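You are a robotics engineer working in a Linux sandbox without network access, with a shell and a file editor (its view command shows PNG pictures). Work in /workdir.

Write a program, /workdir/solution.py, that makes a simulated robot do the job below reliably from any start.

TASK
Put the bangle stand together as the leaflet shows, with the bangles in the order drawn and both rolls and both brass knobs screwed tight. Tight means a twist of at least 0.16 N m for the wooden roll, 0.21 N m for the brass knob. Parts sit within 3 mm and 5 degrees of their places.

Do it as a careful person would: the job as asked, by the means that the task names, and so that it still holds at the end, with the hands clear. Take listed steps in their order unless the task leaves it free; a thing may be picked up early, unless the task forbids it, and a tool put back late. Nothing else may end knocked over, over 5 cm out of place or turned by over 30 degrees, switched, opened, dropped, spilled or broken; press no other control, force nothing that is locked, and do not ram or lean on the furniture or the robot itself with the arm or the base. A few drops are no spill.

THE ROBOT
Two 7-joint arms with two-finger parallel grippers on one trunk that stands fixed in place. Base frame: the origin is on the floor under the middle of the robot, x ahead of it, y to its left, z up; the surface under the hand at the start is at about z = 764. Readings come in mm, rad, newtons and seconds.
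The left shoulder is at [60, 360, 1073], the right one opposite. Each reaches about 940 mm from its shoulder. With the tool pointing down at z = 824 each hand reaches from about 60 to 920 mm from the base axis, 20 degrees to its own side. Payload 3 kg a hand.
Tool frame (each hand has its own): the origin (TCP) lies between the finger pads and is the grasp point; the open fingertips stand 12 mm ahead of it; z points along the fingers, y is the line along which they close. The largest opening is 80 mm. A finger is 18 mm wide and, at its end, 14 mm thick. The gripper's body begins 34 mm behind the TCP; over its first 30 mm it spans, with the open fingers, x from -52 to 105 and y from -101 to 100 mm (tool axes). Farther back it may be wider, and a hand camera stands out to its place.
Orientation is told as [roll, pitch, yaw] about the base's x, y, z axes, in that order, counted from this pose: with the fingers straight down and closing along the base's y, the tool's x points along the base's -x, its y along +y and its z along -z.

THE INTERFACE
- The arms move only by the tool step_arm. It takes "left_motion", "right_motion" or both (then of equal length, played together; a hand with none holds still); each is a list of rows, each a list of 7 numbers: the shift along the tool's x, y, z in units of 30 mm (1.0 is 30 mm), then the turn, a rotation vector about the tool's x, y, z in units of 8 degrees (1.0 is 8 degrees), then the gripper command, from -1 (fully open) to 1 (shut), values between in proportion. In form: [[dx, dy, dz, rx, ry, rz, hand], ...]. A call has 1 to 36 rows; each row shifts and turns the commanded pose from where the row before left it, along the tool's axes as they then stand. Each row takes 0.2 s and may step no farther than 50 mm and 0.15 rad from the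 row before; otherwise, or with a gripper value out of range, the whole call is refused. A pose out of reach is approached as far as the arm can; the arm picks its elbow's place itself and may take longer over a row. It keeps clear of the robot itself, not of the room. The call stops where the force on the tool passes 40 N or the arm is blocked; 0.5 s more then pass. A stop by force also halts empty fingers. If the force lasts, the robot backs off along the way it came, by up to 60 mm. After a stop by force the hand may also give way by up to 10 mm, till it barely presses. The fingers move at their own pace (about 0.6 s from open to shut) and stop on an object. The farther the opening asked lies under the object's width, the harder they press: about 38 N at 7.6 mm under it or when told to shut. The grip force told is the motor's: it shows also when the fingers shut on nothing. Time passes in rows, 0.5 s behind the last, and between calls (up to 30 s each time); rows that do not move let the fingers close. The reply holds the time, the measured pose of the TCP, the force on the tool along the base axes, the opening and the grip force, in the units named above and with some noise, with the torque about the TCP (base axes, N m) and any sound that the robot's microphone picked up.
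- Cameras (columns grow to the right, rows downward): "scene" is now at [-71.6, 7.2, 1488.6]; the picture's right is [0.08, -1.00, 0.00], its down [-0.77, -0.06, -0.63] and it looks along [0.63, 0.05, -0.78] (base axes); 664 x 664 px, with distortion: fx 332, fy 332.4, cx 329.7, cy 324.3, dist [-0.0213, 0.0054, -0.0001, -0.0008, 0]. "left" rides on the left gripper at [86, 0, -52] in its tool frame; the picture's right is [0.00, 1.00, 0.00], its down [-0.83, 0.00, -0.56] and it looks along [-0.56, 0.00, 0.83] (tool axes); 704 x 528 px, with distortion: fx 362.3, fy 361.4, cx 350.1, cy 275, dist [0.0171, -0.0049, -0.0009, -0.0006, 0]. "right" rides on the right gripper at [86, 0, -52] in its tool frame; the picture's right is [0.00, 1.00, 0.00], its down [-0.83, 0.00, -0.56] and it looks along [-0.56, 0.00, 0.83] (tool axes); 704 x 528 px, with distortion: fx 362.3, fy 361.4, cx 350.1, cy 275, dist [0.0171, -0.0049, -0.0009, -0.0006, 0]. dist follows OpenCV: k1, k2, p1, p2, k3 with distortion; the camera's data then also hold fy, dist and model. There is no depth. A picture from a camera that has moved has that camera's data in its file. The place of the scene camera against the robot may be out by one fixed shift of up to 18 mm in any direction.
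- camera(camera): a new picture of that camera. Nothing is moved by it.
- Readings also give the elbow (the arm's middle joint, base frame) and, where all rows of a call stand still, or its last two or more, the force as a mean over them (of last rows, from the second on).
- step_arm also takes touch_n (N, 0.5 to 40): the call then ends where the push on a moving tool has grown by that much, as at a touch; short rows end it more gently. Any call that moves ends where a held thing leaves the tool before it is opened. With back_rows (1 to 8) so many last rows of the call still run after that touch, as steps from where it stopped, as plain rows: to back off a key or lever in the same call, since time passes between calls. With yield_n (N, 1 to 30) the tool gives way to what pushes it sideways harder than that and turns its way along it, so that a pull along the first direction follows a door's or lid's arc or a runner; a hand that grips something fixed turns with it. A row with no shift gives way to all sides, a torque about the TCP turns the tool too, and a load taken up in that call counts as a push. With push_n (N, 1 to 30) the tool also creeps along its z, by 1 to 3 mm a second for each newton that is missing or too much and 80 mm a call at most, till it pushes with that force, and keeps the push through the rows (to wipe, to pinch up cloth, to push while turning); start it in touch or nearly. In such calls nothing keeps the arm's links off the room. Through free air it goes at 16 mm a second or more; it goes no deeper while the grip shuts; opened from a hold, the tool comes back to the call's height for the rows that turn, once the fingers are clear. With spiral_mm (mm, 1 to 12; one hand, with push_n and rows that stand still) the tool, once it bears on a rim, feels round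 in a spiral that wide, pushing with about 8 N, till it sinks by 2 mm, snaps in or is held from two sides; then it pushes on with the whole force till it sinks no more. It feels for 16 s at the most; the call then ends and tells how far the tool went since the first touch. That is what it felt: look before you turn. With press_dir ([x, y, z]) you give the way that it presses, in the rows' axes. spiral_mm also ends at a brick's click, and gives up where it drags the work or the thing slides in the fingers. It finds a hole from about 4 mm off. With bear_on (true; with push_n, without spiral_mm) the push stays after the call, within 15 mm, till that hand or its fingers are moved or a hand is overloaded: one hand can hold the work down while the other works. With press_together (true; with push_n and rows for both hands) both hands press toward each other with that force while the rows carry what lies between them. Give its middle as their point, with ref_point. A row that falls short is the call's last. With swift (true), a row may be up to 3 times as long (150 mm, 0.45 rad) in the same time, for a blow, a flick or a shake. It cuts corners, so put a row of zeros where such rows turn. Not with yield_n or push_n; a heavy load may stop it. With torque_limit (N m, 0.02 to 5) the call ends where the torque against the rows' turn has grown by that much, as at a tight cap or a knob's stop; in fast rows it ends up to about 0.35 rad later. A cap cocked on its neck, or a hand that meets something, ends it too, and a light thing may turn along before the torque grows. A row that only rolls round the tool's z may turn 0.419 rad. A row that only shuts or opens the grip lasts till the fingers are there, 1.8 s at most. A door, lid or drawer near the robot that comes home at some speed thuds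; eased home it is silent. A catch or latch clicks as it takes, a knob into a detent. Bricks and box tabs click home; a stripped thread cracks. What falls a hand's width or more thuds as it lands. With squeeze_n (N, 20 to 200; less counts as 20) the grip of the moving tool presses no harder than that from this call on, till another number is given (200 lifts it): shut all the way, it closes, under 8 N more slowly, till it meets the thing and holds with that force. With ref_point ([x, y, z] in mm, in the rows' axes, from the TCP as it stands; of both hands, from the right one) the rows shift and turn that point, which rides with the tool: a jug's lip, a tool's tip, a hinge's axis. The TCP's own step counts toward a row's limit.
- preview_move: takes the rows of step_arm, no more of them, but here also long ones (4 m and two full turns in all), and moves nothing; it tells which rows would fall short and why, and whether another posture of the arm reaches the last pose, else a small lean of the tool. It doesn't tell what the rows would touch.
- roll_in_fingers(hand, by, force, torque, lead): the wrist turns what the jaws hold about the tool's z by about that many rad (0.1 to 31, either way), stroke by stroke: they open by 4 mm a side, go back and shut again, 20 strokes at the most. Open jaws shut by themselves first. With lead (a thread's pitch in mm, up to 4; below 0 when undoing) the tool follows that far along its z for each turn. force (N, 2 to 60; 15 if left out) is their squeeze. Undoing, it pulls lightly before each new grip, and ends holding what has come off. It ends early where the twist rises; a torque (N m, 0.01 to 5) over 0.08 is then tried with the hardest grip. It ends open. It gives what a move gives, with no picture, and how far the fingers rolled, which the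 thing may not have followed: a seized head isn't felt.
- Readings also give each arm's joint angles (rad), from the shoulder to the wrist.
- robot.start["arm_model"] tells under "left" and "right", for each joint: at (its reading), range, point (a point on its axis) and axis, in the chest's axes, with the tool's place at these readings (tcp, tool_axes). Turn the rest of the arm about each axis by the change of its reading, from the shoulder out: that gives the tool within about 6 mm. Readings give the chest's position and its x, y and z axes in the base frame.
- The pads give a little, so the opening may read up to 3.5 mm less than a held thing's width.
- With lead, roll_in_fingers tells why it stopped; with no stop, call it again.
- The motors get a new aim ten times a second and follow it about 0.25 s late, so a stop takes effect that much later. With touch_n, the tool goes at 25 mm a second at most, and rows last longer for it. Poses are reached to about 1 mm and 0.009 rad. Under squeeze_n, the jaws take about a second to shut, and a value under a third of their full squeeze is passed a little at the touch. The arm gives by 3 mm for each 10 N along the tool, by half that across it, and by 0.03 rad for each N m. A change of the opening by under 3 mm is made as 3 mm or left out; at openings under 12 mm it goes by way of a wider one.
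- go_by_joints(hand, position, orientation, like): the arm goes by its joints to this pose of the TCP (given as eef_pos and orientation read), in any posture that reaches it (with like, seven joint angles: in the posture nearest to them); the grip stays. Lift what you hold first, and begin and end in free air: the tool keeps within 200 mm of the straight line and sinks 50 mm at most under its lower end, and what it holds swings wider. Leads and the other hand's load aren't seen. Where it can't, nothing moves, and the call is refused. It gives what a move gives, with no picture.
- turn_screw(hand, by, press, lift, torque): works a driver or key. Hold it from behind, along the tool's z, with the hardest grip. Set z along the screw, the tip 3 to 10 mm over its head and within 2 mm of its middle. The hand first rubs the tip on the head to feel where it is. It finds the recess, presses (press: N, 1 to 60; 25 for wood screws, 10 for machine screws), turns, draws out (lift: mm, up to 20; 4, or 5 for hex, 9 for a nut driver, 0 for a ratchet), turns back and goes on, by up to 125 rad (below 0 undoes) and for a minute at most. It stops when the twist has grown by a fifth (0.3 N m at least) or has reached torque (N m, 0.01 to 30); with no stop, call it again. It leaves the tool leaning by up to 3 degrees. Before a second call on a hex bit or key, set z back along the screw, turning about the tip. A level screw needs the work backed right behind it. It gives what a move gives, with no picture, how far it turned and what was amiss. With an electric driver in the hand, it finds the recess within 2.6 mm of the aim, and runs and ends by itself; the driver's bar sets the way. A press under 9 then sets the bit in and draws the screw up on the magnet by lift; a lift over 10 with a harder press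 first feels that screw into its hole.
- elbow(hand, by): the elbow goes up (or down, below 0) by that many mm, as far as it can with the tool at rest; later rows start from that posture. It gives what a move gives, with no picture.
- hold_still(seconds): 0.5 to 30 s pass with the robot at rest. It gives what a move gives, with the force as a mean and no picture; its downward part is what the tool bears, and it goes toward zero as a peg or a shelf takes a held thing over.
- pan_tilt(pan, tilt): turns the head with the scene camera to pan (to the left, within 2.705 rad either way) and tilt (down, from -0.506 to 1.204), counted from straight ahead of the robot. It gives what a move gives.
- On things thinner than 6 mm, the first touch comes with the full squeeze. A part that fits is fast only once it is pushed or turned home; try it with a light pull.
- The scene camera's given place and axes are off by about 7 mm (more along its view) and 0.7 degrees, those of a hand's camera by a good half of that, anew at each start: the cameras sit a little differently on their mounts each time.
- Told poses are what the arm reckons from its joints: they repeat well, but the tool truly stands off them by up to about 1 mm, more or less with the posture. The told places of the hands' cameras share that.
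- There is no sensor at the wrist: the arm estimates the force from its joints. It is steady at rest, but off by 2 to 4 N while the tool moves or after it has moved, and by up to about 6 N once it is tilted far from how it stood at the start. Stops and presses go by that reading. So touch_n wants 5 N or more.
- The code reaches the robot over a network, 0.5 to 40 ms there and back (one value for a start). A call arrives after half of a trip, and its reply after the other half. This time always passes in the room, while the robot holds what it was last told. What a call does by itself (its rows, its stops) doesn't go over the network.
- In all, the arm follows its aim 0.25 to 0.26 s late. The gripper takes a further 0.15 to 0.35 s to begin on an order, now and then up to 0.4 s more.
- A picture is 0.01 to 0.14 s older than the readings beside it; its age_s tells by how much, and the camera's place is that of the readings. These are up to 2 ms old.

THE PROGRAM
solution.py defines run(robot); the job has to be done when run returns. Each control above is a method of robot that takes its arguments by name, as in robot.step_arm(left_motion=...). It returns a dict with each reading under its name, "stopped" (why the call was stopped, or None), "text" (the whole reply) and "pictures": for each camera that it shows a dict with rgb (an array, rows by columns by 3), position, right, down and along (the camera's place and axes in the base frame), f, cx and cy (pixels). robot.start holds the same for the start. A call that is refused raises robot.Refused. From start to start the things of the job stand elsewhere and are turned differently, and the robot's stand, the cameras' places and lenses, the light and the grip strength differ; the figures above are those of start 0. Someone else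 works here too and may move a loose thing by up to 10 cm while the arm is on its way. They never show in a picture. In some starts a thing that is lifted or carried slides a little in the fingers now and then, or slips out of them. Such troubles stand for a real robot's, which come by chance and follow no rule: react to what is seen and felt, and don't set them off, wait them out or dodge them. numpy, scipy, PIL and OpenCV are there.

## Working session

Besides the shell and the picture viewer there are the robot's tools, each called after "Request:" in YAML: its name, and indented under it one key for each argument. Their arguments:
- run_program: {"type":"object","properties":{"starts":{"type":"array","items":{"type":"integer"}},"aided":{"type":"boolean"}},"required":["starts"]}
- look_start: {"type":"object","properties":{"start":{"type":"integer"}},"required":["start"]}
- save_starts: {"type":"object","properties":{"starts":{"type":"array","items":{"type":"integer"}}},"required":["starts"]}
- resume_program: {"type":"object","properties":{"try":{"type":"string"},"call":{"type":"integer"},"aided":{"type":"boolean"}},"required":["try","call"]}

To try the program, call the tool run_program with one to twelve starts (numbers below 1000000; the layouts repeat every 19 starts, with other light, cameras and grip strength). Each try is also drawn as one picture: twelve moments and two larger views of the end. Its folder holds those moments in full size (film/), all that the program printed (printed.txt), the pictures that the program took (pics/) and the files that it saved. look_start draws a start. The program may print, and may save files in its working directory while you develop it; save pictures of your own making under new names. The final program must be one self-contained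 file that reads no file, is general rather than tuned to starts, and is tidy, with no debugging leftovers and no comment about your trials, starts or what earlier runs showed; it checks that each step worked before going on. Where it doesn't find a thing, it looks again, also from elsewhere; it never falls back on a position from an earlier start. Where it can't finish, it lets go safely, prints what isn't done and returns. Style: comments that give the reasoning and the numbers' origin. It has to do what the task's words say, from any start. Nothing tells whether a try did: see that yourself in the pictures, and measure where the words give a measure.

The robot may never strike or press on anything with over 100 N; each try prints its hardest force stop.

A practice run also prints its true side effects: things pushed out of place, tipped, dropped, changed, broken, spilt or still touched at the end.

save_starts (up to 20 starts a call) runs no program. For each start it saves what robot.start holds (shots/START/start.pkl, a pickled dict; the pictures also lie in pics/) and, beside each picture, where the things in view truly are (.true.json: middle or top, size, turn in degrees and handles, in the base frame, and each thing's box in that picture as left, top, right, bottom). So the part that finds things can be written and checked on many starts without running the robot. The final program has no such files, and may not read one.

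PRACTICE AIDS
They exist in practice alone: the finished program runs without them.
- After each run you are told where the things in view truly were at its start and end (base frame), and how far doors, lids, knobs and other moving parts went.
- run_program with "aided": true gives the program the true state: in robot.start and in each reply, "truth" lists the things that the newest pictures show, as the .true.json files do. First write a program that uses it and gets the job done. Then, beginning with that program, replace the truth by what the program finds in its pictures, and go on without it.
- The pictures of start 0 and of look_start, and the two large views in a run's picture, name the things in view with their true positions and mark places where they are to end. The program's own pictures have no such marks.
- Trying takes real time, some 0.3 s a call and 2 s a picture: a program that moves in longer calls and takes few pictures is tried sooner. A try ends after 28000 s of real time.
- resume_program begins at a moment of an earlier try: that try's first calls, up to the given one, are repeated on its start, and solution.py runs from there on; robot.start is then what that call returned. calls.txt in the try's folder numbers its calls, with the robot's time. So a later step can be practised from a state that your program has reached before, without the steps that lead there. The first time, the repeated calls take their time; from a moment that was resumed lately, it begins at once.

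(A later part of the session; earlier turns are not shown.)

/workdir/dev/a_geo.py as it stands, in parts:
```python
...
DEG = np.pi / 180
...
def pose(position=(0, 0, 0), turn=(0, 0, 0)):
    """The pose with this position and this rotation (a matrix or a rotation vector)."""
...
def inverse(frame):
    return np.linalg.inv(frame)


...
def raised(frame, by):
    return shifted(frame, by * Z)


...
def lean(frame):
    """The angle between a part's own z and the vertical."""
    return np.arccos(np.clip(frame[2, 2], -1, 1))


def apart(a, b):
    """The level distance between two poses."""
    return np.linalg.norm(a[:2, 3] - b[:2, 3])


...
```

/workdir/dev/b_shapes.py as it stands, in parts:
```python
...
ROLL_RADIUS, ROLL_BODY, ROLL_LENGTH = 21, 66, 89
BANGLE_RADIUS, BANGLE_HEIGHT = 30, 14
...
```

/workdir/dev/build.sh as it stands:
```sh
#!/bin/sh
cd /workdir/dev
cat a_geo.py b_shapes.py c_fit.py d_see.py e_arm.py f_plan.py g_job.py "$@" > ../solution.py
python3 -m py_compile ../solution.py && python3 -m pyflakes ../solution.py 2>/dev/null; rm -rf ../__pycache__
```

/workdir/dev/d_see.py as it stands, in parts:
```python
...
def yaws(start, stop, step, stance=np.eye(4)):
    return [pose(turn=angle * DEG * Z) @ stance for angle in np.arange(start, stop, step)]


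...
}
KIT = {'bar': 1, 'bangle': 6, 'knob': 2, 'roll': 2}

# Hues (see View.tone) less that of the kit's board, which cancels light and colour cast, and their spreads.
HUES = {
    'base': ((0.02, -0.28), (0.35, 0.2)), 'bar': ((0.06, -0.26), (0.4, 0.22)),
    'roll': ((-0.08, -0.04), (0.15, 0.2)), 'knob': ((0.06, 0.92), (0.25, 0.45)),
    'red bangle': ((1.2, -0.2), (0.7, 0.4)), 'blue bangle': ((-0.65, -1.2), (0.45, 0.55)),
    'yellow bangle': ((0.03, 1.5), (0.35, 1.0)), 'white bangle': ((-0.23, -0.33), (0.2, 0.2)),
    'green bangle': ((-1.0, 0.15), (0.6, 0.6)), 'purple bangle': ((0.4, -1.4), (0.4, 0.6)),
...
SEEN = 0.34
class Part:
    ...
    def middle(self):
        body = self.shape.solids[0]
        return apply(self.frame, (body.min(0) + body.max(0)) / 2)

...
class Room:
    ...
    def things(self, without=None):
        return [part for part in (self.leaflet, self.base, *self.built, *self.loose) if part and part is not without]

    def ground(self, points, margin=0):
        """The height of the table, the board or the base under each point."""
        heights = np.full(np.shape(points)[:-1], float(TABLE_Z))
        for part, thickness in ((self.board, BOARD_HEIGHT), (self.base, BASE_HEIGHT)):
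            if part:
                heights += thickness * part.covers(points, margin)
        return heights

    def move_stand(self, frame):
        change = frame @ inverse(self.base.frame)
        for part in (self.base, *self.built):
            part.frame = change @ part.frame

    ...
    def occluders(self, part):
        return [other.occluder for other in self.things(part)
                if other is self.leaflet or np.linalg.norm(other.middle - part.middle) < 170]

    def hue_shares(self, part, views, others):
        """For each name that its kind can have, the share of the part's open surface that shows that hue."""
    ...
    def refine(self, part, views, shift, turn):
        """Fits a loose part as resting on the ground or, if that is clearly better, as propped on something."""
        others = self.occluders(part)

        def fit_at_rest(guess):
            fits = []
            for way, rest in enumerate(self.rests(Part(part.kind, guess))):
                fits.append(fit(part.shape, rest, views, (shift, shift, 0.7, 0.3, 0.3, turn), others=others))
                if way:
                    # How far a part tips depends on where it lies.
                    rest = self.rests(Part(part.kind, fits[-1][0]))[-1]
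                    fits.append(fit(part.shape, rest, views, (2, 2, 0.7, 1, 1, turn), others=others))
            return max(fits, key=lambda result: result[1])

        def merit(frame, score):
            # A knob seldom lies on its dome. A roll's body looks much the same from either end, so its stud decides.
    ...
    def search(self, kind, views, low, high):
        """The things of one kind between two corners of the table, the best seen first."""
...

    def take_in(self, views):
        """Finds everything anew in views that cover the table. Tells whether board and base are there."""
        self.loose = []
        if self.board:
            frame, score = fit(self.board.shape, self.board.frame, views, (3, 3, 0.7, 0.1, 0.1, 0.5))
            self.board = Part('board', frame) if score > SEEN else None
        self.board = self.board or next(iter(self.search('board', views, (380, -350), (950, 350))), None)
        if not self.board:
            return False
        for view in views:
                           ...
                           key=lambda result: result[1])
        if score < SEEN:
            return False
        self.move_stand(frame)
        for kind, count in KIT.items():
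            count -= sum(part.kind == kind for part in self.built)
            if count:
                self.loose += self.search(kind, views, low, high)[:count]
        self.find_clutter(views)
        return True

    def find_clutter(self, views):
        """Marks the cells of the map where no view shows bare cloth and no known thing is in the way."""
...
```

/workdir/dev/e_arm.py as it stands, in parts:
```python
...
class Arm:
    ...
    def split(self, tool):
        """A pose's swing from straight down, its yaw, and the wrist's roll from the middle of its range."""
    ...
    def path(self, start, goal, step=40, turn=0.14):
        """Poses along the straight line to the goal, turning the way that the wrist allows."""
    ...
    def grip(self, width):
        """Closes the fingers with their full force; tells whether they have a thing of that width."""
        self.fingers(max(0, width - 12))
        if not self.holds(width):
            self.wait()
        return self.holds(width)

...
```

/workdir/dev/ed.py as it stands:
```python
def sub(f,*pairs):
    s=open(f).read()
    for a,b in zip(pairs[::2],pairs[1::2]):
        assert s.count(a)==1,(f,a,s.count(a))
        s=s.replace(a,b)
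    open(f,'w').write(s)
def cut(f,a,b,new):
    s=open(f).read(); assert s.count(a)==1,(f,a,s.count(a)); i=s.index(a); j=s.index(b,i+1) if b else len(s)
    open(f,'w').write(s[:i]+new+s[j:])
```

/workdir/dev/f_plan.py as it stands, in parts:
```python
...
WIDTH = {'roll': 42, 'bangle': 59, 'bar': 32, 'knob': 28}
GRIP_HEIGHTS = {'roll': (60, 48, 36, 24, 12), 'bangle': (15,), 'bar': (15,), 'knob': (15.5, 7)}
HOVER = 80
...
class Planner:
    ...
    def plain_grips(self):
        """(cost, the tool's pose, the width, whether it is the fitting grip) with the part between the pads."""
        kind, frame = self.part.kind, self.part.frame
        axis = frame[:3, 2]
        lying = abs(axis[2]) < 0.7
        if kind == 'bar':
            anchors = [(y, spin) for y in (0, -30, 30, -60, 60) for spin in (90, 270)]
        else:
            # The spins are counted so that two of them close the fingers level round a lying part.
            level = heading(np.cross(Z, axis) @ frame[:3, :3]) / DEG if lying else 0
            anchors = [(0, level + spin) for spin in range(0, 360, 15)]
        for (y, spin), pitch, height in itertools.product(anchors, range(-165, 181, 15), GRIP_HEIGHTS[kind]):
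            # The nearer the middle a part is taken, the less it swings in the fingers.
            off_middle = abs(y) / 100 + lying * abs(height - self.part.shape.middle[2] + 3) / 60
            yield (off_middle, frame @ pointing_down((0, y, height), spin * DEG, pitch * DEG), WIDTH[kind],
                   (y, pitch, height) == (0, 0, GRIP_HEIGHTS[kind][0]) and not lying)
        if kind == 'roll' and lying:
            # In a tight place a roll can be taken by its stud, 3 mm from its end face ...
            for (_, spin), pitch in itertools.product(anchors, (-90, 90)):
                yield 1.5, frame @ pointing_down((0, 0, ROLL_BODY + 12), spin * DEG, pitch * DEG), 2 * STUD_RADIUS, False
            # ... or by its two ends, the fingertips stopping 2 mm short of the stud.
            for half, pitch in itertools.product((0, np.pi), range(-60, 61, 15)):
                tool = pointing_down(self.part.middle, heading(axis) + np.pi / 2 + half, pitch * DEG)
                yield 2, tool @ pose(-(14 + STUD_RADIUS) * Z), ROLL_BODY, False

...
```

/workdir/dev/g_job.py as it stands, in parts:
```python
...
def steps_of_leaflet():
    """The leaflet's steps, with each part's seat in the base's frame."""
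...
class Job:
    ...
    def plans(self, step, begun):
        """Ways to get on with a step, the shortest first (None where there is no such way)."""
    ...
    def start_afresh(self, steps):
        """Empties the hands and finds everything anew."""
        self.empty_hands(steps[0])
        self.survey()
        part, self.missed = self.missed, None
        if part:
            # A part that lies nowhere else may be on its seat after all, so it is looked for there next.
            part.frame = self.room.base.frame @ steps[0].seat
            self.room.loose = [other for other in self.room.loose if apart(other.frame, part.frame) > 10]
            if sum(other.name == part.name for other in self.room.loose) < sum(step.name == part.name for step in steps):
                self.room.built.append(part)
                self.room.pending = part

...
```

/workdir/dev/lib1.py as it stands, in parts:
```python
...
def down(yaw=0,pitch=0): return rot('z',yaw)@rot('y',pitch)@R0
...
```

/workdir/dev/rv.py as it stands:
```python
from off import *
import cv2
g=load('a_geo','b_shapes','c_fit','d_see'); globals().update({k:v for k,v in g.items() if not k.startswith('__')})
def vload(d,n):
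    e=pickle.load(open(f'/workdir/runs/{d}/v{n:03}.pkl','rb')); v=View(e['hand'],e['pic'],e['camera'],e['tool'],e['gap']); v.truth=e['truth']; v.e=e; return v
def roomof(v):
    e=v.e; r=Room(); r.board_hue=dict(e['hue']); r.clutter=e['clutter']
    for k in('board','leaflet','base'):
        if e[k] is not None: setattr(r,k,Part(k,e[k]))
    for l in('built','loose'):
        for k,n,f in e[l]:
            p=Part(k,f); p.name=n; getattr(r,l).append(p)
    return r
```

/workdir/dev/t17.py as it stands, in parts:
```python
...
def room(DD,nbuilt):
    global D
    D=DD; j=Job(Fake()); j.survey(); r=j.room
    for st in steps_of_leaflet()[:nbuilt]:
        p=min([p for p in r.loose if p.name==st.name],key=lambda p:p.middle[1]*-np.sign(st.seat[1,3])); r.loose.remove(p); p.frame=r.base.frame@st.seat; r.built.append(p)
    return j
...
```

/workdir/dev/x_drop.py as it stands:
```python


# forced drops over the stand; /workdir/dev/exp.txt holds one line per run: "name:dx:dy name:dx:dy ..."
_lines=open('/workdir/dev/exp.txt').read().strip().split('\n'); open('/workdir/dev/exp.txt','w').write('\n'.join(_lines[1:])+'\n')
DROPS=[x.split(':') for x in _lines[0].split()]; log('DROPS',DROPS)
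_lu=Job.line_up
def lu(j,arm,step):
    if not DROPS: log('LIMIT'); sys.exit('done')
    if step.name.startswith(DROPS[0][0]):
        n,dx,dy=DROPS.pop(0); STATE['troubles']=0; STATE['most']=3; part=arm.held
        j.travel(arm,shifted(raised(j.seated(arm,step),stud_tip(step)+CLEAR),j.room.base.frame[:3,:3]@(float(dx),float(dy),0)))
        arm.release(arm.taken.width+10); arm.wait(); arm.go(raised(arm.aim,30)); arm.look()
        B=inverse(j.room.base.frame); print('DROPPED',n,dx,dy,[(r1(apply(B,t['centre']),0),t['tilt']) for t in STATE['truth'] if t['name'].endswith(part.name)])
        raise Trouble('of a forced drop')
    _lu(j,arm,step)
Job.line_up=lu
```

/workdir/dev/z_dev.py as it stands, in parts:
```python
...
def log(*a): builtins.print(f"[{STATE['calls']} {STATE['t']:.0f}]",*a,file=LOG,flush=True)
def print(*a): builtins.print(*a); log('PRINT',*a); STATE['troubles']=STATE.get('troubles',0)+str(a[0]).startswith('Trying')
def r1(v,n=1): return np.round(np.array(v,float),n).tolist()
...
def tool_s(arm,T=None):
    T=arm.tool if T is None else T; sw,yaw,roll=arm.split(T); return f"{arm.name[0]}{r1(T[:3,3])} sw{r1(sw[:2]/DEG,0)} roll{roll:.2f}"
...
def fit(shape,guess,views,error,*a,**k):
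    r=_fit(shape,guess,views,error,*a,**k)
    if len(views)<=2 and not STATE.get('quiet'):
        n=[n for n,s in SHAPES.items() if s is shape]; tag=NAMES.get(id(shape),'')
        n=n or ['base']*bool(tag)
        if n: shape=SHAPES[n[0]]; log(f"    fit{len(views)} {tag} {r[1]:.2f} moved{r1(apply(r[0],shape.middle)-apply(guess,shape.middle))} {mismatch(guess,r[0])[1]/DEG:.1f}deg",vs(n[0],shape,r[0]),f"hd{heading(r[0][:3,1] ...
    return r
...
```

```bash
cd /workdir/runs; for d in 027 028 029 030; do echo == $d; grep "DROPPED\|SURVEY\|  look" ${d}_start268/log.txt | grep -A5 DROPPED | grep -v "^--" | awk '/DROPPED/{printf "%s %s %s %s :",$4,$5,$6,$7; n=0} /look/{printf " %s",$4} /SURVEY/{print ""}'; done; grep -A60 "DROPPED green" 028_start268/log.txt | grep -v "   \. " | cut -c1-200 | sed -n 1,30p
```

```text
== 027
DROPPED white -16 0 : 3 4 5 6
DROPPED green -28 0 : 14 15 16 17
DROPPED purple -42 0 : 25 26 27 28
DROPPED bar -25 0 : 40 41 42 43
== 028
DROPPED green 0 20 : 12 13 14 15
DROPPED purple 0 -34 : 19 20 21 22
DROPPED bar -45 0 : 34 35 36 37
== 029
DROPPED white -50 0 : 3 4 5 6
DROPPED green 0 44 : 18 19 20 21
DROPPED purple -22 0 : 33 34 35 36
== 030
DROPPED white -34 0 : 3 4 5 6
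DROPPED green -14 0 : 14 15 16 17
DROPPED purple 0 -55 : 25 26 27 28
DROPPED knob -22 0 : 45 46 47 48
[85 799] PRINT DROPPED green 0 20 [([0.0, 65.0, 74.0], 49)]
[85 799] PRINT Trying again, as of a forced drop.
[87 803]    elbow right [330.0, -479.5, 1080.0] [-116.0, -314.0, 1344.0] [-0.3, -0.8, -0.1, 2.8, -0.1, 1.2, -0.3] None .0]|right hand out of reach, approached as far as the arm can: row 1|chest positi
[92 809]   look 12 l[575.8, 183.2, 1079.8] sw[0.0, 34.0] roll0.88
[95 812]   look 13 l[700.0, 138.1, 1078.5] sw[-0.0, 12.0] roll1.03
[100 820]   look 14 r[576.0, -246.6, 1079.3] sw[0.0, 34.0] roll-0.85
[103 822]   look 15 r[700.2, -201.8, 1079.8] sw[-0.0, 12.0] roll-0.97
[104 826] SURVEY True real 333 leaflet [918.0, 89.0, 898.0] L0 | base [601.0, -30.0, 782.0] L0 | roll [605.0, 28.0, 825.0] L0 | roll [596.0, -87.0, 826.0] L0 | red bangle [605.0, 28.0, 799.0] L0 | blu
[104 826] STEP green bangle left real 333
[108 859]   look 16 l[606.2, 28.0, 904.6] sw[-0.0, -0.0] roll-0.01
[108 859]     fit1 base+roll+roll 0.60 moved[-0.1, 0.1, -0.8] 0.2deg base@[600.6, -29.6, 788.2] lean0.2 err[0.6, -0.6, -0.8] tilt0 yaw-95.0 hd-4.8
[108 859]     fit1 roll+roll 0.59 moved[-0.1, 0.2, 0.1] 0.0deg base@[600.5, -29.4, 788.3] lean0.2 err[0.5, -0.4, -0.7] tilt0 yaw-95.0 hd-4.8
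[108 859]     fit1  0.41 moved[0.8, 0.3, 0.0] 0.0deg bangle@[606.2, 28.8, 827.2] lean0.2 err[0.2, 0.8, 13.2] tilt0 yaw-167.0 
[108 859]     fit1  0.41 moved[-3.0, 1.6, -0.0] 0.0deg bangle@[605.9, 29.9, 827.1] lean0.2 err[-0.1, 1.9, 13.1] tilt0 yaw-167.0 
[108 859]     fit1  0.40 moved[4.1, 0.1, 0.0] 0.0deg bangle@[606.0, 28.9, 827.2] lean0.2 err[0.0, 0.9, 13.2] tilt0 yaw-167.0 
[108 859]     fit1  0.40 moved[0.2, -2.2, -0.0] 0.0deg bangle@[605.8, 29.8, 827.1] lean0.2 err[-0.2, 1.8, 13.1] tilt0 yaw-167.0 
[108 859]     fit1  0.40 moved[1.0, 3.8, -0.0] 0.0deg bangle@[606.1, 28.9, 827.1] lean0.2 err[0.1, 0.9, 13.1] tilt0 yaw-167.0 
[108 859]   SEATED green bangle [0.4, 1.4, -0.0] true [0.3, 8.1]
[108 859]  ONSTAND green bangle [0.4, 1.4, -0.0] lean0.0 screwed0.00
[108 859] DONE base@[600.5, -29.4, 788.3] lean0.2 err[0.5, -0.4, -0.7] tilt0 yaw-95.0 | green bangle@[605.4, 28.5, 827.1] lean0.2 err[-0.6, -8.5, -18.9] tilt49 yaw168.0
[108 859] STEP purple bangle right real 369
[109 859]  direct purple bangle [616.0, 245.0, 780.0] l[616.5, 244.5, 788.3] sw[0.0, 0.0] roll-0.31
[113 863]   look 17 l[618.1, 245.1, 868.7] sw[-0.0, -0.0] roll-0.32
[113 863]     fit1  0.67 moved[-0.4, 0.4, -0.6] 0.7deg bangle@[616.1, 244.9, 779.4] lean0.0 err[0.1, -0.1, -0.6] tilt0 yaw-90.0 
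[113 863]     fit1  0.68 moved[0.0, -0.2, -3.4] 0.7deg bangle@[616.1, 244.7, 779.0] lean0.4 err[0.1, -0.3, -1.0] tilt0 yaw-90.0 
[113 863]     fit1  0.68 moved[-0.3, 0.1, -1.4] 1.2deg bangle@[616.1, 244.6, 778.9] lean0.4 err[0.1, -0.4, -1.1] tilt0 yaw-90.0 
[113 863]     fit1  0.67 moved[-0.0, 0.0, -0.6] 0.2deg bangle@[616.1, 244.9, 779.4] lean0.0 err[0.1, -0.1, -0.6] tilt0 yaw-90.0 
[113 863]     fit1  0.68 moved[0.0, -0.2, -3.4] 0.5deg bangle@[616.1, 244.6, 779.0] lean0.4 err[0.1, -0.4, -1.0] tilt0 yaw-90.0 
[113 863]     fit1  0.68 moved[0.1, -0.2, -0.4] 0.6deg bangle@[616.1, 244.6, 778.9] lean0.4 err[0.1, -0.4, -1.1] tilt0 yaw-90.0 
[113 863]     fit1  0.69 moved[0.1, 1.2, -0.3] 0.1deg knob@[706.2, 219.9, 783.3] lean0.0 err[0.2, -0.1, 0.3] tilt0 yaw-90.0 
```

```bash
cd /workdir/dev; export OMP_NUM_THREADS=1 OPENBLAS_NUM_THREADS=1; cat > /tmp/h1.py <<'E'
import sys; sys.path.insert(0,'/workdir/dev')
from rv import *
HANG=pose((7,0,53),46*DEG*Y)@pose(-7*Z)
for d,n,name,side,layer in [('028',12,'green',0,2),('028',19,'green',0,2),('029',33,'purple',1,2),('027',3,'white',1,1),('030',14,'green',0,2),('029',3,'white',1,1),('029',18,'green',0,2)]:
    d+='_start268'; V=[vload(d,k) for k in range(n,n+4)]; nx=vload(d,n+4); r=roomof(nx); name+=' bangle'
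    r.built=[p for p in r.built if p.name!=name]
    for view in V:
        seen,score=fit(r.board.shape,r.board.frame,[view],(2,2,1,.15,.15,.2))
        if score>SEEN: view.camera=r.board.frame@inverse(seen)@view.camera
    T=[t for v in V for t in v.truth if t['name']==name]
    roll=r.built[side]; t0=time.time(); R=[]
    p=Part('bangle',raised(roll.frame,14*layer)); others=r.occluders(p)
    for g in [p.frame]+[roll.frame@s for s in yaws(0,360,30,HANG)]:
        f,s=fit(p.shape,g,V,(2,2,2,6,6,6) if R else (2.5,2.5,.3,.1,.1,.1),others=others); sh=r.hue_shares(Part('bangle',f),V,others)[name]; R.append((s+sh,s,sh,f))
    b=max(R[1:],key=lambda x:x[0])
    print(d[:3],name,T[0]['centre'],T[0]['tilt'],'seat %.2f %.2f'%R[0][1:3],'hang %.2f %.2f'%b[1:3],np.round(Part('bangle',b[3]).middle),round(lean(b[3])/DEG),'%.0fs'%(time.time()-t0))
E
python3 /tmp/h1.py
```

```text
028 green bangle [606.0, 37.0, 846.0] 49 seat 0.34 0.37 hang 0.63 0.93 [607.  37. 845.] 49 1s
028 green bangle [607.0, 37.0, 846.0] 49 seat 0.36 0.20 hang 0.66 1.00 [608.  37. 846.] 49 1s
029 purple bangle [589.0, -89.0, 846.0] 45 seat 0.36 0.38 hang 0.63 0.90 [589. -89. 845.] 44 1s
027 white bangle [598.0, -83.0, 814.0] 0 seat 0.83 1.00 hang 0.27 0.34 [598. -95. 845.] 45 1s
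030 green bangle [610.0, 29.0, 828.0] 0 seat 0.70 0.99 hang 0.47 0.35 [605.  37. 845.] 53 1s
029 white bangle [401.0, -50.0, 771.0] 180 seat 0.34 0.13 hang 0.21 0.07 [600. -93. 844.] 41 1s
029 green bangle [628.0, 182.0, 780.0] 0 seat 0.35 0.00 hang 0.35 0.00 [605.  36. 845.] 47 1s
```

```bash
cd /workdir/dev; export OMP_NUM_THREADS=1 OPENBLAS_NUM_THREADS=1; python3 - <<'E'
from ed import *
sub('d_see.py','''KIT = {'bar': 1, 'bangle': 6, 'knob': 2, 'roll': 2}
''','''KIT = {'bar': 1, 'bangle': 6, 'knob': 2, 'roll': 2}
# A bangle that falls beside a roll's axis can catch on its top. This is how it then hangs, in the roll's frame.
HANGING = yaws(0, 360, 30, pose((7, 0, ROLL_BODY - 13), 46 * DEG * Y) @ pose(-BANGLE_HEIGHT / 2 * Z))
''','''    def move_stand(self, frame):
''','''    def hangs(self, part):
        """Whether a loose part is higher up than any part that rests on the ground."""
        return part.middle[2] > self.ground(part.middle) + ROLL_BODY / 2 + 10

    def move_stand(self, frame):
''','''        others = self.occluders(part)

        def fit_at_rest''','''        others = self.occluders(part)
        if self.hangs(part):
            part.frame, score = fit(part.shape, part.frame, views, (2, 2, 2, 6, 6, 6), others=others)
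            return score

        def fit_at_rest''','''    def take_in(self, views):
''','''    def search_hanging(self, name, views):
        """The bangle of that name if it hangs on a roll's top, as a list."""
        found = []
        for roll, stance in itertools.product(self.built[:2], HANGING):
            part = Part('bangle', roll.frame @ stance)
            part.name, score = name, self.refine(part, views, 2, 6)
            # A bangle on its seat fills a third of such a ring in the pictures, a hanging one nearly all.
            if score > SEEN and self.hue_shares(part, views, self.occluders(part))[name] > 0.65:
                found.append((score, part))
        return [part for _, part in sorted(found, key=lambda each: -each[0])[:1]]

    def take_in(self, views):
''','''        self.find_clutter(views)
        return True
''','''        for name in sorted(set(HUES) - {part.name for part in self.things()}):
            if name.endswith('bangle'):
                self.loose += self.search_hanging(name, views)
        self.find_clutter(views)
        return True
''')
sub('g_job.py','''            self.room.loose = [other for other in self.room.loose if apart(other.frame, part.frame) > 10]
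''','''            self.room.loose = [other for other in self.room.loose
                               if apart(other.frame, part.frame) > 10 or self.room.hangs(other)]
''')
sub('f_plan.py',"'bangle': (15,),","'bangle': (15, 17.5),")
E
cat > t19.py <<'E'
# offline: plans for a bangle hanging on a roll
from t17 import *
import t17
DS=sorted(glob.glob('/workdir/runs/01[56]_*')); rng=np.random.default_rng(int(sys.argv[1]))
for it in range(int(sys.argv[2])):
    DD=DS[rng.integers(19)]; n=int(rng.integers(2,8)); j=room(DD,n); r=j.room; st=steps_of_leaflet()[n]
    p=[p for p in r.loose if p.name==st.name][0]; b=int(rng.integers(12)); p.frame=r.built[n%2].frame@HANGING[b]
    t0=time.time()
    for k,pl in enumerate(j.plans(st,[])):
        if pl: break
    print(DD[-3:],st.where,st.name[:5],b*30,k,pl and (pl.part is p,tool_s(pl.arm,pl.grip.tool),r1(inverse(pl.grip.hold)[:3,3],1),round(180-lean(pl.grip.hold)/DEG)),f'{time.time()-t0:.0f}s',flush=True)
E
(timeout 500 python3 t19.py 0 16 > /tmp/o0 2>&1 & timeout 500 python3 t19.py 1 16 > /tmp/o1 2>&1; wait); cat /tmp/o0 /tmp/o1
```

```text
206 right white 180 1 (True, 'l[531.0, -89.0, 852.0] sw[0.0, -31.0] roll-1.1 st0.0', [0.0, 0.0, 17.5], 15) 1s
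195 right blue  0 1 (True, 'r[659.0, -35.0, 852.0] sw[-0.0, 16.0] roll-1.1 st0.0', [-0.0, 0.0, 17.5], 30) 1s
191 left red b 60 1 (True, 'l[548.0, 90.0, 853.0] sw[-27.0, 15.0] roll-1.4 st0.1', [0.0, -0.0, 17.5], 15) 1s
205 right white 300 1 (True, 'r[554.0, -102.0, 853.0] sw[27.0, 16.0] roll-1.7 st0.2', [-0.0, 0.0, 17.5], 15) 1s
199 right white 330 1 (True, 'r[657.0, -46.0, 851.0] sw[15.0, 27.0] roll-1.2 st0.1', [0.0, -0.0, 17.5], 15) 1s
203 right white 180 1 (True, 'l[515.0, -192.0, 854.0] sw[-0.0, -31.0] roll-1.0 st0.0', [0.0, 0.0, 17.5], 15) 1s
200 right purpl 90 1 (True, 'r[695.0, -71.0, 853.0] sw[-31.0, -1.0] roll-0.2 st0.1', [0.0, -0.0, 17.5], 15) 1s
205 left green 0 1 (True, 'l[561.0, 27.0, 853.0] sw[-0.0, 31.0] roll1.0 st0.0', [0.0, 0.0, 17.5], 15) 1s
197 right purpl 180 1 (True, 'l[581.0, -131.0, 852.0] sw[1.0, -31.0] roll-1.1 st0.0', [0.0, 0.0, 17.5], 15) 1s
190 left green 240 1 (True, 'l[587.0, 115.0, 852.0] sw[27.0, -16.0] roll-0.2 st0.0', [-0.0, 0.0, 17.5], 15) 1s
206 right blue  30 1 (True, 'r[558.0, -81.0, 852.0] sw[-8.0, 14.0] roll-0.8 st0.0', [0.0, 0.0, 17.5], 30) 1s
206 left red b 180 1 (True, 'r[530.0, 27.0, 852.0] sw[0.0, -31.0] roll1.3 st0.1', [0.0, 0.0, 17.5], 15) 1s
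191 right blue  150 1 (True, 'l[530.0, -31.0, 853.0] sw[-8.0, -14.0] roll1.0 st0.0', [0.0, 0.0, 17.5], 30) 1s
198 left yello 0 1 (True, 'r[709.0, -22.0, 853.0] sw[0.0, 16.0] roll-1.1 st0.6', [0.0, -0.0, 17.5], 30) 1s
190 left red b 0 1 (True, 'l[609.0, 128.0, 852.0] sw[0.0, 31.0] roll0.9 st0.0', [-0.0, -0.0, 17.5], 15) 1s
202 right white 210 1 (True, 'l[582.0, -97.0, 853.0] sw[16.0, -27.0] roll-0.5 st0.0', [-0.0, -0.0, 17.5], 15) 1s
198 right white 270 1 (True, 'r[695.0, -152.0, 853.0] sw[31.0, 0.0] roll1.1 st0.0', [0.0, -0.0, 17.5], 15) 1s
208 left red b 30 1 (True, 'l[556.0, 86.0, 853.0] sw[-16.0, 27.0] roll1.3 st0.0', [-0.0, 0.0, 17.5], 15) 1s
205 right purpl 60 1 (True, 'r[554.0, -76.0, 853.0] sw[-27.0, 15.0] roll-0.6 st0.0', [-0.0, 0.0, 17.5], 15) 1s
195 right purpl 150 1 (True, 'l[632.0, -28.0, 852.0] sw[-8.0, -14.0] roll0.9 st0.0', [-0.0, -0.0, 17.5], 30) 1s
195 left green 90 1 (True, 'l[644.0, 95.0, 852.0] sw[-31.0, -0.0] roll-0.9 st0.0', [0.0, -0.0, 17.5], 15) 1s
197 right white 180 1 (True, 'l[581.0, -131.0, 852.0] sw[1.0, -31.0] roll-1.1 st0.0', [0.0, 0.0, 17.5], 15) 1s
191 left red b 300 1 (True, 'l[549.0, 65.0, 853.0] sw[27.0, 16.0] roll0.6 st0.0', [-0.0, -0.0, 17.5], 15) 1s
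204 right purpl 180 1 (True, 'l[580.0, -39.0, 853.0] sw[0.0, -31.0] roll1.8 st0.3', [-0.0, 0.0, 17.5], 15) 1s
205 right blue  150 1 (True, 'l[534.0, -82.0, 853.0] sw[-8.0, -14.0] roll1.1 st0.0', [-0.0, -0.0, 17.5], 30) 1s
204 left red b 90 1 (True, 'l[594.0, 92.0, 853.0] sw[-31.0, -0.0] roll-0.9 st0.0', [-0.0, -0.0, 17.5], 15) 1s
192 left yello 330 1 (True, 'l[608.0, 20.0, 852.0] sw[8.0, 14.0] roll0.8 st0.0', [-0.0, -0.0, 17.5], 30) 1s
192 left yello 120 1 (True, 'r[588.0, 40.0, 852.0] sw[-27.0, -15.0] roll0.0 st0.0', [-0.0, -0.0, 17.5], 15) 1s
207 right blue  180 1 (True, 'l[631.0, -139.0, 853.0] sw[0.0, -31.0] roll-1.2 st0.0', [0.0, 0.0, 17.5], 15) 1s
194 left red b 270 1 (True, 'l[544.0, 13.0, 853.0] sw[31.0, 0.0] roll0.4 st0.0', [-0.0, -0.0, 17.5], 15) 1s
191 right blue  150 1 (True, 'l[530.0, -31.0, 853.0] sw[-8.0, -14.0] roll1.0 st0.0', [0.0, 0.0, 17.5], 30) 1s
199 left red b 330 1 (True, 'l[657.0, 70.0, 851.0] sw[8.0, 14.0] roll0.7 st0.0', [-0.0, -0.0, 17.5], 30) 1s
```

```bash
cd /workdir/dev; export OMP_NUM_THREADS=1 OPENBLAS_NUM_THREADS=1; python3 - <<'E'
from ed import *
sub('f_plan.py',"'bangle': (15, 17.5),","'bangle': (15,),",
'''        for (y, spin), pitch, height in itertools.product(anchors, range(-165, 181, 15), GRIP_HEIGHTS[kind]):
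''','''        # A hanging bangle is taken a little higher, which leaves room for a leaning hand to lay it down.
        heights = np.add(GRIP_HEIGHTS[kind], 2.5 * self.room.hangs(self.part))
        for (y, spin), pitch, height in itertools.product(anchors, range(-165, 181, 15), heights):
''')
E
python3 t19.py 3 3; echo "white:0:-21 green:-21:0 purple:15:15" > exp.txt; ./build.sh z_dev.py x_drop.py
```

```text
205 left red b 60 1 (True, 'r[554.0, 40.0, 853.0] sw[-27.0, 15.0] roll-0.7 st0.1', [-0.0, 0.0, 17.5], 15) 1s
194 right blue  270 1 (True, 'r[544.0, -103.0, 853.0] sw[31.0, 0.0] roll0.9 st0.0', [0.0, 0.0, 17.5], 15) 1s
206 right white 0 1 (True, 'r[560.0, -88.0, 852.0] sw[-0.0, 31.0] roll-1.0 st0.0', [-0.0, -0.0, 17.5], 15) 1s
```

Request:
resume_program:
  try: "026_start268"
  call: 491
  aided: true

```text
start 268: the program crashed; ended at 1142 s after 312 calls; force stops 0; side effects: bs purple is still touched; picture: runs/031_start268/film.png
truly, at the start (base frame, mm): bangle stand base middle [595.0, -30.0, 789.0], turned -90.0 degrees; top bar middle [719.0, -66.0, 779.0], turned -105.0 degrees; red bangle middle [610.0, -210.0, 780.0], turned -90.0 degrees; yellow bangle middle [520.0, 245.0, 780.0], turned -90.0 degrees; green bangle middle [469.0, -352.0, 780.0], turned 70.0 degrees; blue bangle middle [610.0, 150.0, 780.0], turned -90.0 degrees; white bangle middle [445.0, -175.0, 777.0], turned -88.0 degrees; purple bangle middle [615.0, 245.0, 780.0], turned -90.0 degrees; wooden roll middle [772.0, 74.0, 794.0], turned 157.0 degrees; wooden roll middle [765.0, -249.0, 794.0], turned 133.0 degrees; brass knob middle [705.0, 220.0, 783.0], turned -90.0 degrees; brass knob middle [705.0, -280.0, 783.0], turned -90.0 degrees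; bangle stand kit board middle [630.0, -30.0, 768.0], turned -90.0 degrees; rubber mallet middle [710.0, -500.0, 793.0], turned 6.0 degrees; right tool box catch middle [688.0, -677.0, 896.0], turned to 0.0 degrees (shut 0.0, open 100.0)
truly, at the end (base frame, mm): bangle stand base middle [600.0, -29.0, 789.0], turned -95.0 degrees; top bar middle [720.0, -66.0, 779.0], turned -105.0 degrees; red bangle middle [605.0, 29.0, 800.0], turned -131.0 degrees; yellow bangle middle [605.0, 30.0, 814.0], turned -168.0 degrees; green bangle middle [605.0, 30.0, 828.0], turned -133.0 degrees; blue bangle middle [594.0, -87.0, 800.0], turned -132.0 degrees; white bangle middle [595.0, -86.0, 814.0], turned 1.0 degrees; purple bangle middle [586.0, -239.0, 815.0], turned -112.0 degrees; wooden roll middle [605.0, 29.0, 838.0], turned -135.0 degrees; wooden roll middle [595.0, -86.0, 838.0], turned 167.0 degrees; brass knob middle [706.0, 220.0, 783.0], turned -90.0 degrees; brass knob middle [706.0, -280.0, 783.0], turned -90.0 degrees; bangle stand kit board middle [631.0, -30.0, 768.0], turned -90.0 degrees; rubber mallet middle [710.0, -500.0, 793.0], turned 6.0 degrees; tape measure middle [970.0, -225.0, 797.0], turned -60.0 degrees
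truly, parts that move: right tool box catch turns from 0 (shut) to 100 (open) degrees: 0 at the start, 0 to 0 on the way, 0 at the end
DROPPED white 0 -21 [([-1.0, -65.0, 74.0], 46)]
Trying again, as of a forced drop.
DROPPED green -21 0 [([-9.0, 58.0, 73.0], 49)]
Trying again, as of a forced drop.
Trying again, as the green bangle slipped out of the fingers.
DROPPED purple 15 15 [([6.0, -52.0, 73.0], 49)]
Trying again, as of a forced drop.
done
```

```bash
cd /workdir/runs; grep -v "   \. \|fit\|look\|elbow" 031_start268/log.txt | cut -c1-170 | head -70
```

```text
[0 0] DROPS [['white', '0', '-21'], ['green', '-21', '0'], ['purple', '15', '15']]
[0 0] STEP white bangle right real 1
[1 0]  direct white bangle [446.0, -176.0, 777.0] l[444.5, -176.0, 784.8] sw[-0.0, -12.0] roll-1.23
[10 696]  direct white bangle [446.0, -175.0, 777.0] l[444.1, -175.3, 784.6] sw[0.0, -12.0] roll-1.21
[22 714] PRINT DROPPED white 0 -21 [([-1.0, -65.0, 74.0], 46)]
[22 714] PRINT Trying again, as of a forced drop.
[41 742] SURVEY True real 109 leaflet [918.0, 89.0, 899.0] L0 | base [601.0, -30.0, 783.0] L0 | roll [606.0, 28.0, 826.0] L0 | roll [596.0, -87.0, 826.0] L0 | red bangle 
[41 742] STEP white bangle right real 109
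[41 742]  direct white bangle [596.0, -95.0, 845.0] None
[43 742]  move white bangle [596.0, -95.0, 845.0] upright r[595.3, -102.2, 852.7] sw[31.0, -2.0] roll0.85 (70, 59)
[48 768]  direct white bangle [595.0, -95.0, 846.0] None
[50 768]  move white bangle [595.0, -95.0, 846.0] upright r[595.9, -102.5, 853.7] sw[31.0, 2.0] roll1.01 (70, 59)
[56 778]   held False tcp [-0.0, -0.0, 17.5] tilt15.0
[63 786]   held False tcp [-0.0, -0.0, 17.5] tilt15.0
[66 791]  SETDOWN r[587.2, -241.1, 871.9] sw[0.0, 15.0] roll-0.94 white bangle@[587.0, -240.6, 780.0] lean0.0 err[-1.0, 0.4, 0.0] tilt0 yaw-74.0
[67 791]  direct white bangle [587.0, -241.0, 780.0] r[587.0, -240.6, 788.0] sw[0.0, -0.0] roll-1.08
[71 793]  direct white bangle [589.0, -241.0, 780.0] r[588.8, -240.7, 787.8] sw[-0.0, 0.0] roll-1.09
[79 806]   held True tcp [-1.3, -0.0, 15.2] tilt0.5
[82 808]   held True tcp [-1.1, 0.0, 15.3] tilt0.4
[85 809]   held True tcp [-1.2, -0.0, 15.2] tilt0.5
[87 813]  CAMEDOWN sunk 44.0 aim (0, 0) xy [-0.6, -0.6] white bangle@[596.4, -86.6, 844.6] lean0.2 err[-0.6, -1.6, 0.6] tilt1 yaw1.0 | roll@[595.8, -86.8, 837.1] lean0.2 
[92 817]   SEATED white bangle [-0.0, 0.0, 0.2] true [-0.1, 1.0]
[92 817]  ONSTAND white bangle [-0.0, 0.0, 0.2] lean0.0 screwed0.00
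[92 817] DONE base@[600.6, -28.7, 788.7] lean0.3 err[0.6, 0.3, -0.3] tilt0 yaw-95.0 | white bangle@[595.9, -86.6, 813.5] lean0.3 err[-0.1, -0.6, -0.5] tilt0 yaw1.0
[92 817] STEP green bangle left real 228
[93 817]  direct green bangle [470.0, -353.0, 780.0] r[470.1, -353.2, 787.9] sw[-0.0, 0.0] roll0.51
[97 820]  direct green bangle [469.0, -352.0, 779.0] r[469.5, -351.9, 787.5] sw[0.0, -0.0] roll0.51
[108 837] PRINT DROPPED green -21 0 [([-9.0, 58.0, 73.0], 49)]
[108 837] PRINT Trying again, as of a forced drop.
[128 862] SURVEY True real 318 leaflet [918.0, 89.0, 899.0] L0 | base [601.0, -30.0, 783.0] L0 | roll [605.0, 28.0, 826.0] L0 | roll [596.0, -87.0, 827.0] L0 | red bangle
[128 862] STEP green bangle left real 318
[128 862]  direct green bangle [596.0, 29.0, 846.0] None
[130 862]  move green bangle [596.0, 29.0, 846.0] upright r[588.4, 30.4, 853.2] sw[-4.0, -33.0] roll1.10 (70, 59)
[134 886]  direct green bangle [597.0, 30.0, 847.0] None
[136 886]  move green bangle [597.0, 30.0, 847.0] upright r[589.1, 31.5, 853.8] sw[-5.0, -34.0] roll1.07 (70, 59)
[142 896]   held True tcp [1.1, -0.1, 16.3] tilt15.1
[147 904] PRINT Trying again, as the green bangle slipped out of the fingers.
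[166 933] SURVEY True real 442 leaflet [918.0, 88.0, 898.0] L1 | base [601.0, -30.0, 782.0] L0 | roll [605.0, 28.0, 825.0] L0 | roll [596.0, -87.0, 825.0] L0 | red bangle
[166 933] STEP green bangle left real 442
[167 933]  direct green bangle [497.0, 149.0, 779.0] l[496.6, 148.8, 787.5] sw[-0.0, -0.0] roll1.22
[173 955]  direct green bangle [496.0, 150.0, 780.0] l[496.3, 149.5, 787.5] sw[-0.0, -0.0] roll1.20
[181 967]   held True tcp [2.2, -0.1, 15.5] tilt0.7
[184 969]   held True tcp [2.3, -0.1, 15.4] tilt0.8
[187 971]   held True tcp [2.3, -0.1, 15.4] tilt0.8
[191 977]  CAMEDOWN sunk 43.8 aim (0, 0) xy [0.4, -0.2] green bangle@[605.0, 29.2, 844.8] lean0.1 err[0.0, 1.2, -0.2] tilt1 yaw-132.0 | roll@[605.5, 28.7, 837.0] lean0.2 
[196 980]   SEATED green bangle [0.3, -2.3, 0.0] true [0.2, -2.0]
[196 980]  ONSTAND green bangle [0.3, -2.3, 0.0] lean0.0 screwed0.00
[196 980]  PINCHPLAN [('right', -30), ('left', -120)]
[196 980]  PINCHPLAN [('right', -30), ('left', -120)]
[219 1008]  PINCHED roll[605,29] roll[596,-87] red[1,0] yel[0,1] gre[2,-1] blu[-1,0] whi[0,1]
[242 1037]  PINCHED roll[605,29] roll[596,-87] red[0,0] yel[0,1] gre[0,1] blu[-1,0] whi[0,1]
[242 1037]   SEATED green bangle [0.1, 0.5, 0.1] true [-0.1, 1.0]
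[242 1037] DONE base@[600.8, -29.5, 788.7] lean0.1 err[0.8, -0.5, -0.3] tilt0 yaw-95.0 | green bangle@[605.2, 28.4, 827.6] lean0.1 err[0.2, -1.6, -0.4] tilt0 yaw-133.0
[242 1037] STEP purple bangle right real 605
[243 1037]  direct purple bangle [616.0, 244.0, 780.0] l[616.2, 244.2, 787.9] sw[0.0, -0.0] roll0.99
[248 1042]  direct purple bangle [617.0, 245.0, 779.0] l[616.6, 244.7, 787.5] sw[0.0, 0.0] roll1.02
[260 1060] PRINT DROPPED purple 15 15 [([6.0, -52.0, 73.0], 49)]
[260 1060] PRINT Trying again, as of a forced drop.
[278 1085] SURVEY True real 696 leaflet [918.0, 89.0, 898.0] L0 | base [601.0, -30.0, 783.0] L0 | roll [605.0, 28.0, 826.0] L0 | roll [596.0, -88.0, 826.0] L0 | red bangl
[278 1085] STEP purple bangle right real 696
[278 1085]  direct purple bangle [603.0, -83.0, 846.0] None
[280 1085]  move purple bangle [603.0, -83.0, 846.0] upright r[609.9, -78.6, 853.3] sw[-10.0, 15.0] roll-0.72 (70, 59)
[284 1108]  direct purple bangle [602.0, -82.0, 847.0] None
[286 1108]  move purple bangle [602.0, -82.0, 847.0] upright r[608.6, -77.9, 854.2] sw[-11.0, 16.0] roll-0.72 (70, 59)
[293 1118]   held True tcp [1.8, -0.0, 18.2] tilt28.4
[299 1125]   held True tcp [1.6, 0.0, 18.2] tilt28.2
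[303 1131]  SETDOWN r[586.4, -238.7, 870.6] sw[28.0, -0.0] roll1.13 purple bangle@[586.9, -240.4, 780.0] lean0.0 err[-0.1, -1.4, 0.0] tilt0 yaw-112.0
[304 1131]  direct purple bangle [587.0, -240.0, 780.0] r[586.9, -240.4, 788.0] sw[0.0, 0.0] roll0.47
[308 1133]  direct purple bangle [587.0, -239.0, 780.0] r[586.9, -238.8, 787.7] sw[-0.0, -0.0] roll0.48
[312 1142] LIMIT
```

```bash
cd /workdir/runs; python3 - <<'E'
import glob,re,collections,numpy as np
H=collections.defaultdict(list); S=collections.defaultdict(list); B=[]; I=collections.defaultdict(list); C=collections.defaultdict(list)
for d in sorted(glob.glob('01[789]_*')+glob.glob('02[3456]_*')):
    step=None; fits=[]
    for l in open(d+'/log.txt'):
        w=l.split()
        if len(w)<3: continue
        if w[2]=='STEP': step=w[3]
        elif w[2]=='look': fits=[]
        elif w[2].startswith('fit'):
            m=re.search(r'fit(\d) (\S*) ?([01]\.\d\d) moved',l)
            if m:
                fits.append((m[2],float(m[3])))
                if m[2].startswith('base'): B.append((float(m[3]),d[-3:],w[0],step))
        elif w[2]=='held' and fits: H[step].append((fits[-1][1],d[-3:],w[0]))
        elif w[2]=='ONSTAND' and fits: S[step].append((max([s for t,s in fits if not t] or [1]),d[-3:],w[0]))
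        elif w[2]=='CAMEDOWN': C[step].append((float(w[4]),d[-3:]))
for n,T in(('held',H),('seated',S)):
    for k,v in T.items(): print(n,k,len(v),'med',np.median([x[0] for x in v]),sorted(v)[:4])
print('stand',len(B),np.percentile([b[0] for b in B],[1,5,10,50]))
for k,v in C.items(): print('down',k,len(v),[x for x in sorted(v)[:9]])
E
```

```text
held roll 346 med 0.67 [(0.0, '224', '[154'), (0.49, '214', '[162'), (0.51, '254', '[91'), (0.52, '264', '[208')]
held red 78 med 0.7 [(0.64, '212', '[270'), (0.65, '282', '[320'), (0.65, '282', '[323'), (0.66, '227', '[320')]
held blue 77 med 0.66 [(0.59, '282', '[389'), (0.6, '222', '[385'), (0.6, '267', '[442'), (0.61, '210', '[332')]
held yellow 75 med 0.69 [(0.61, '271', '[528'), (0.61, '271', '[531'), (0.62, '267', '[515'), (0.62, '271', '[524')]
held white 75 med 0.6 [(0.48, '267', '[542'), (0.49, '267', '[539'), (0.5, '267', '[545'), (0.54, '218', '[517')]
held green 72 med 0.69 [(0.63, '282', '[549'), (0.64, '271', '[592'), (0.64, '271', '[598'), (0.64, '282', '[553')]
held purple 74 med 0.69 [(0.61, '222', '[613'), (0.62, '222', '[610'), (0.62, '222', '[616'), (0.62, '267', '[677')]
held bar 84 med 0.77 [(0.65, '217', '[695'), (0.69, '213', '[654'), (0.69, '222', '[695'), (0.7, '224', '[720')]
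held knob 144 med 0.615 [(0.45, '214', '[782'), (0.49, '214', '[656'), (0.5, '210', '[720'), (0.5, '250', '[880')]
seated roll 458 med 0.68 [(0.39, '224', '[290'), (0.49, '245', '[143'), (0.5, '245', '[162'), (0.52, '245', '[170')]
seated red 26 med 0.705 [(0.63, '239', '[344'), (0.64, '214', '[316'), (0.67, '211', '[364'), (0.67, '222', '[334')]
seated blue 25 med 0.73 [(0.64, '267', '[456'), (0.67, '271', '[472'), (0.68, '235', '[462'), (0.69, '217', '[406')]
seated yellow 25 med 0.71 [(0.62, '267', '[522'), (0.62, '271', '[540'), (0.64, '214', '[409'), (0.65, '222', '[427')]
seated white 25 med 0.7 [(0.6, '242', '[512'), (0.63, '217', '[499'), (0.63, '254', '[624'), (0.66, '239', '[514')]
seated green 25 med 0.7 [(0.46, '210', '[505'), (0.57, '282', '[560'), (0.64, '211', '[548'), (0.64, '217', '[560')]
seated purple 24 med 0.72 [(0.53, '224', '[704'), (0.65, '240', '[808'), (0.66, '250', '[745'), (0.66, '267', '[695')]
seated bar 24 med 0.735 [(0.68, '282', '[771'), (0.7, '240', '[881'), (0.71, '217', '[728'), (0.71, '235', '[796')]
seated knob 619 med 0.54 [(0.41, '271', '[890'), (0.42, '219', '[759'), (0.42, '268', '[834'), (0.42, '282', '[880')]
stand 3572 [0.14 0.42 0.53 0.65]
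down roll 54 [(6.5, '263'), (6.6, '210'), (6.6, '212'), (6.7, '213'), (6.7, '217'), (6.7, '219'), (6.7, '222'), (6.7, '228'), (6.7, '234')]
down red 25 [(43.5, '211'), (43.6, '212'), (43.7, '217'), (43.7, '282'), (43.8, '218'), (43.8, '228'), (43.9, '210'), (43.9, '240'), (44.0, '250')]
down blue 25 [(43.1, '224'), (43.3, '254'), (43.3, '263'), (43.5, '210'), (43.5, '219'), (43.7, '213'), (43.7, '264'), (43.8, '214'), (43.8, '235')]
down yellow 25 [(42.8, '254'), (43.0, '222'), (43.4, '210'), (43.4, '250'), (43.6, '264'), (43.7, '263'), (43.8, '271'), (43.9, '211'), (43.9, '212')]
down white 25 [(43.1, '282'), (43.3, '210'), (43.7, '240'), (43.9, '212'), (43.9, '222'), (44.0, '213'), (44.0, '267'), (44.0, '268'), (44.1, '254')]
down green 24 [(43.0, '271'), (43.1, '254'), (43.4, '268'), (43.5, '211'), (43.5, '219'), (43.5, '228'), (43.6, '222'), (43.7, '218'), (43.8, '267')]
down purple 24 [(43.6, '218'), (43.7, '228'), (43.8, '224'), (43.9, '212'), (44.0, '211'), (44.0, '235'), (44.1, '210'), (44.1, '214'), (44.2, '219')]
down bar 24 [(22.9, '217'), (23.2, '210'), (23.3, '211'), (23.4, '212'), (23.4, '228'), (23.4, '267'), (23.4, '271'), (23.5, '213'), (23.5, '218')]
down knob 48 [(3.1, '224'), (3.4, '210'), (3.4, '214'), (3.4, '239'), (3.4, '242'), (3.4, '264'), (3.5, '219'), (3.5, '227'), (3.5, '234')]
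```

```bash
cd /workdir/runs; grep -B3 "held False" 031_start268/log.txt | grep "fit\|held" | cut -c1-150; python3 - <<'E'
import glob,re,collections,numpy as np
I=collections.defaultdict(list)
for d in sorted(glob.glob('01[789]_*')+glob.glob('02[3456]_*')):
    step=None; fits=[]; last=None
    for l in open(d+'/log.txt'):
        w=l.split()
        if len(w)<3: continue
        if w[2]=='look': fits=[]
        elif w[2].startswith('fit'):
            m=re.search(r'fit(\d) (\S*) ?([01]\.\d\d) moved.*deg (\w+)@\[([-\d.]+), ([-\d.]+)',l)
            if m: fits.append((m[4],float(m[3]),float(m[5]),float(m[6])))
        elif w[2] in('held','SURVEY','ONSTAND','SEATED','STEP','SETDOWN'): fits=[]
        elif w[2]=='direct':
            m=re.search(r'direct ([a-z ]+) \[([-\d.]+), ([-\d.]+)',l); f=[s for k,s,x,y in fits if m[1].endswith(k) and np.hypot(x-float(m[2]),y-float(m[3]))<10]
            if f: I[m[1]].append((max(f),d[-3:],w[0]))
            fits=[]
for k,v in I.items(): print(k,len(v),'med',np.median([x[0] for x in v]),sorted(v)[:4])
E
```

```text
[56 778]     fit1  0.36 moved[0.2, -0.2, 1.8] 1.4deg bangle@[596.6, -94.7, 882.3] lean46.9 err[0.6, -1.7, -0.7] tilt45 yaw11.0 
[56 778]     fit1  0.33 moved[0.2, 0.3, 1.9] 3.3deg bangle@[596.6, -94.2, 882.4] lean49.6 err[0.6, -1.2, -0.6] tilt45 yaw11.0 
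[56 778]   held False tcp [-0.0, -0.0, 17.5] tilt15.0
[63 786]     fit1  0.40 moved[0.5, -0.2, 2.5] 2.4deg bangle@[587.7, -241.1, 812.4] lean2.3 err[-1.3, -0.1, 1.4] tilt6 yaw-74.0 
[63 786]     fit1  0.41 moved[0.4, -0.1, 2.6] 2.4deg bangle@[587.6, -241.0, 812.5] lean2.3 err[-1.4, 0.0, 1.5] tilt6 yaw-74.0 
[63 786]   held False tcp [-0.0, -0.0, 17.5] tilt15.0
roll 59 med 0.61 [(0.32, '235', '[193'), (0.48, '214', '[49'), (0.5, '245', '[80'), (0.52, '210', '[199')]
red bangle 29 med 0.71 [(0.62, '214', '[293'), (0.63, '267', '[361'), (0.64, '240', '[414'), (0.65, '211', '[313')]
blue bangle 31 med 0.69 [(0.64, '218', '[411'), (0.64, '267', '[431'), (0.65, '235', '[437'), (0.66, '214', '[323')]
yellow bangle 27 med 0.65 [(0.57, '267', '[501'), (0.57, '271', '[516'), (0.6, '214', '[387'), (0.6, '282', '[444')]
white bangle 27 med 0.73 [(0.65, '218', '[501'), (0.66, '211', '[463'), (0.66, '268', '[500'), (0.67, '217', '[477')]
green bangle 26 med 0.655 [(0.58, '211', '[527'), (0.61, '212', '[413'), (0.61, '214', '[480'), (0.63, '217', '[536')]
purple bangle 26 med 0.68 [(0.64, '267', '[668'), (0.64, '271', '[652'), (0.65, '214', '[555'), (0.65, '282', '[616')]
bar 35 med 0.78 [(0.68, '214', '[609'), (0.68, '271', '[760'), (0.7, '210', '[544'), (0.72, '250', '[797')]
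knob 52 med 0.76 [(0.68, '214', '[765'), (0.68, '222', '[837'), (0.7, '224', '[894'), (0.7, '268', '[712')]
```

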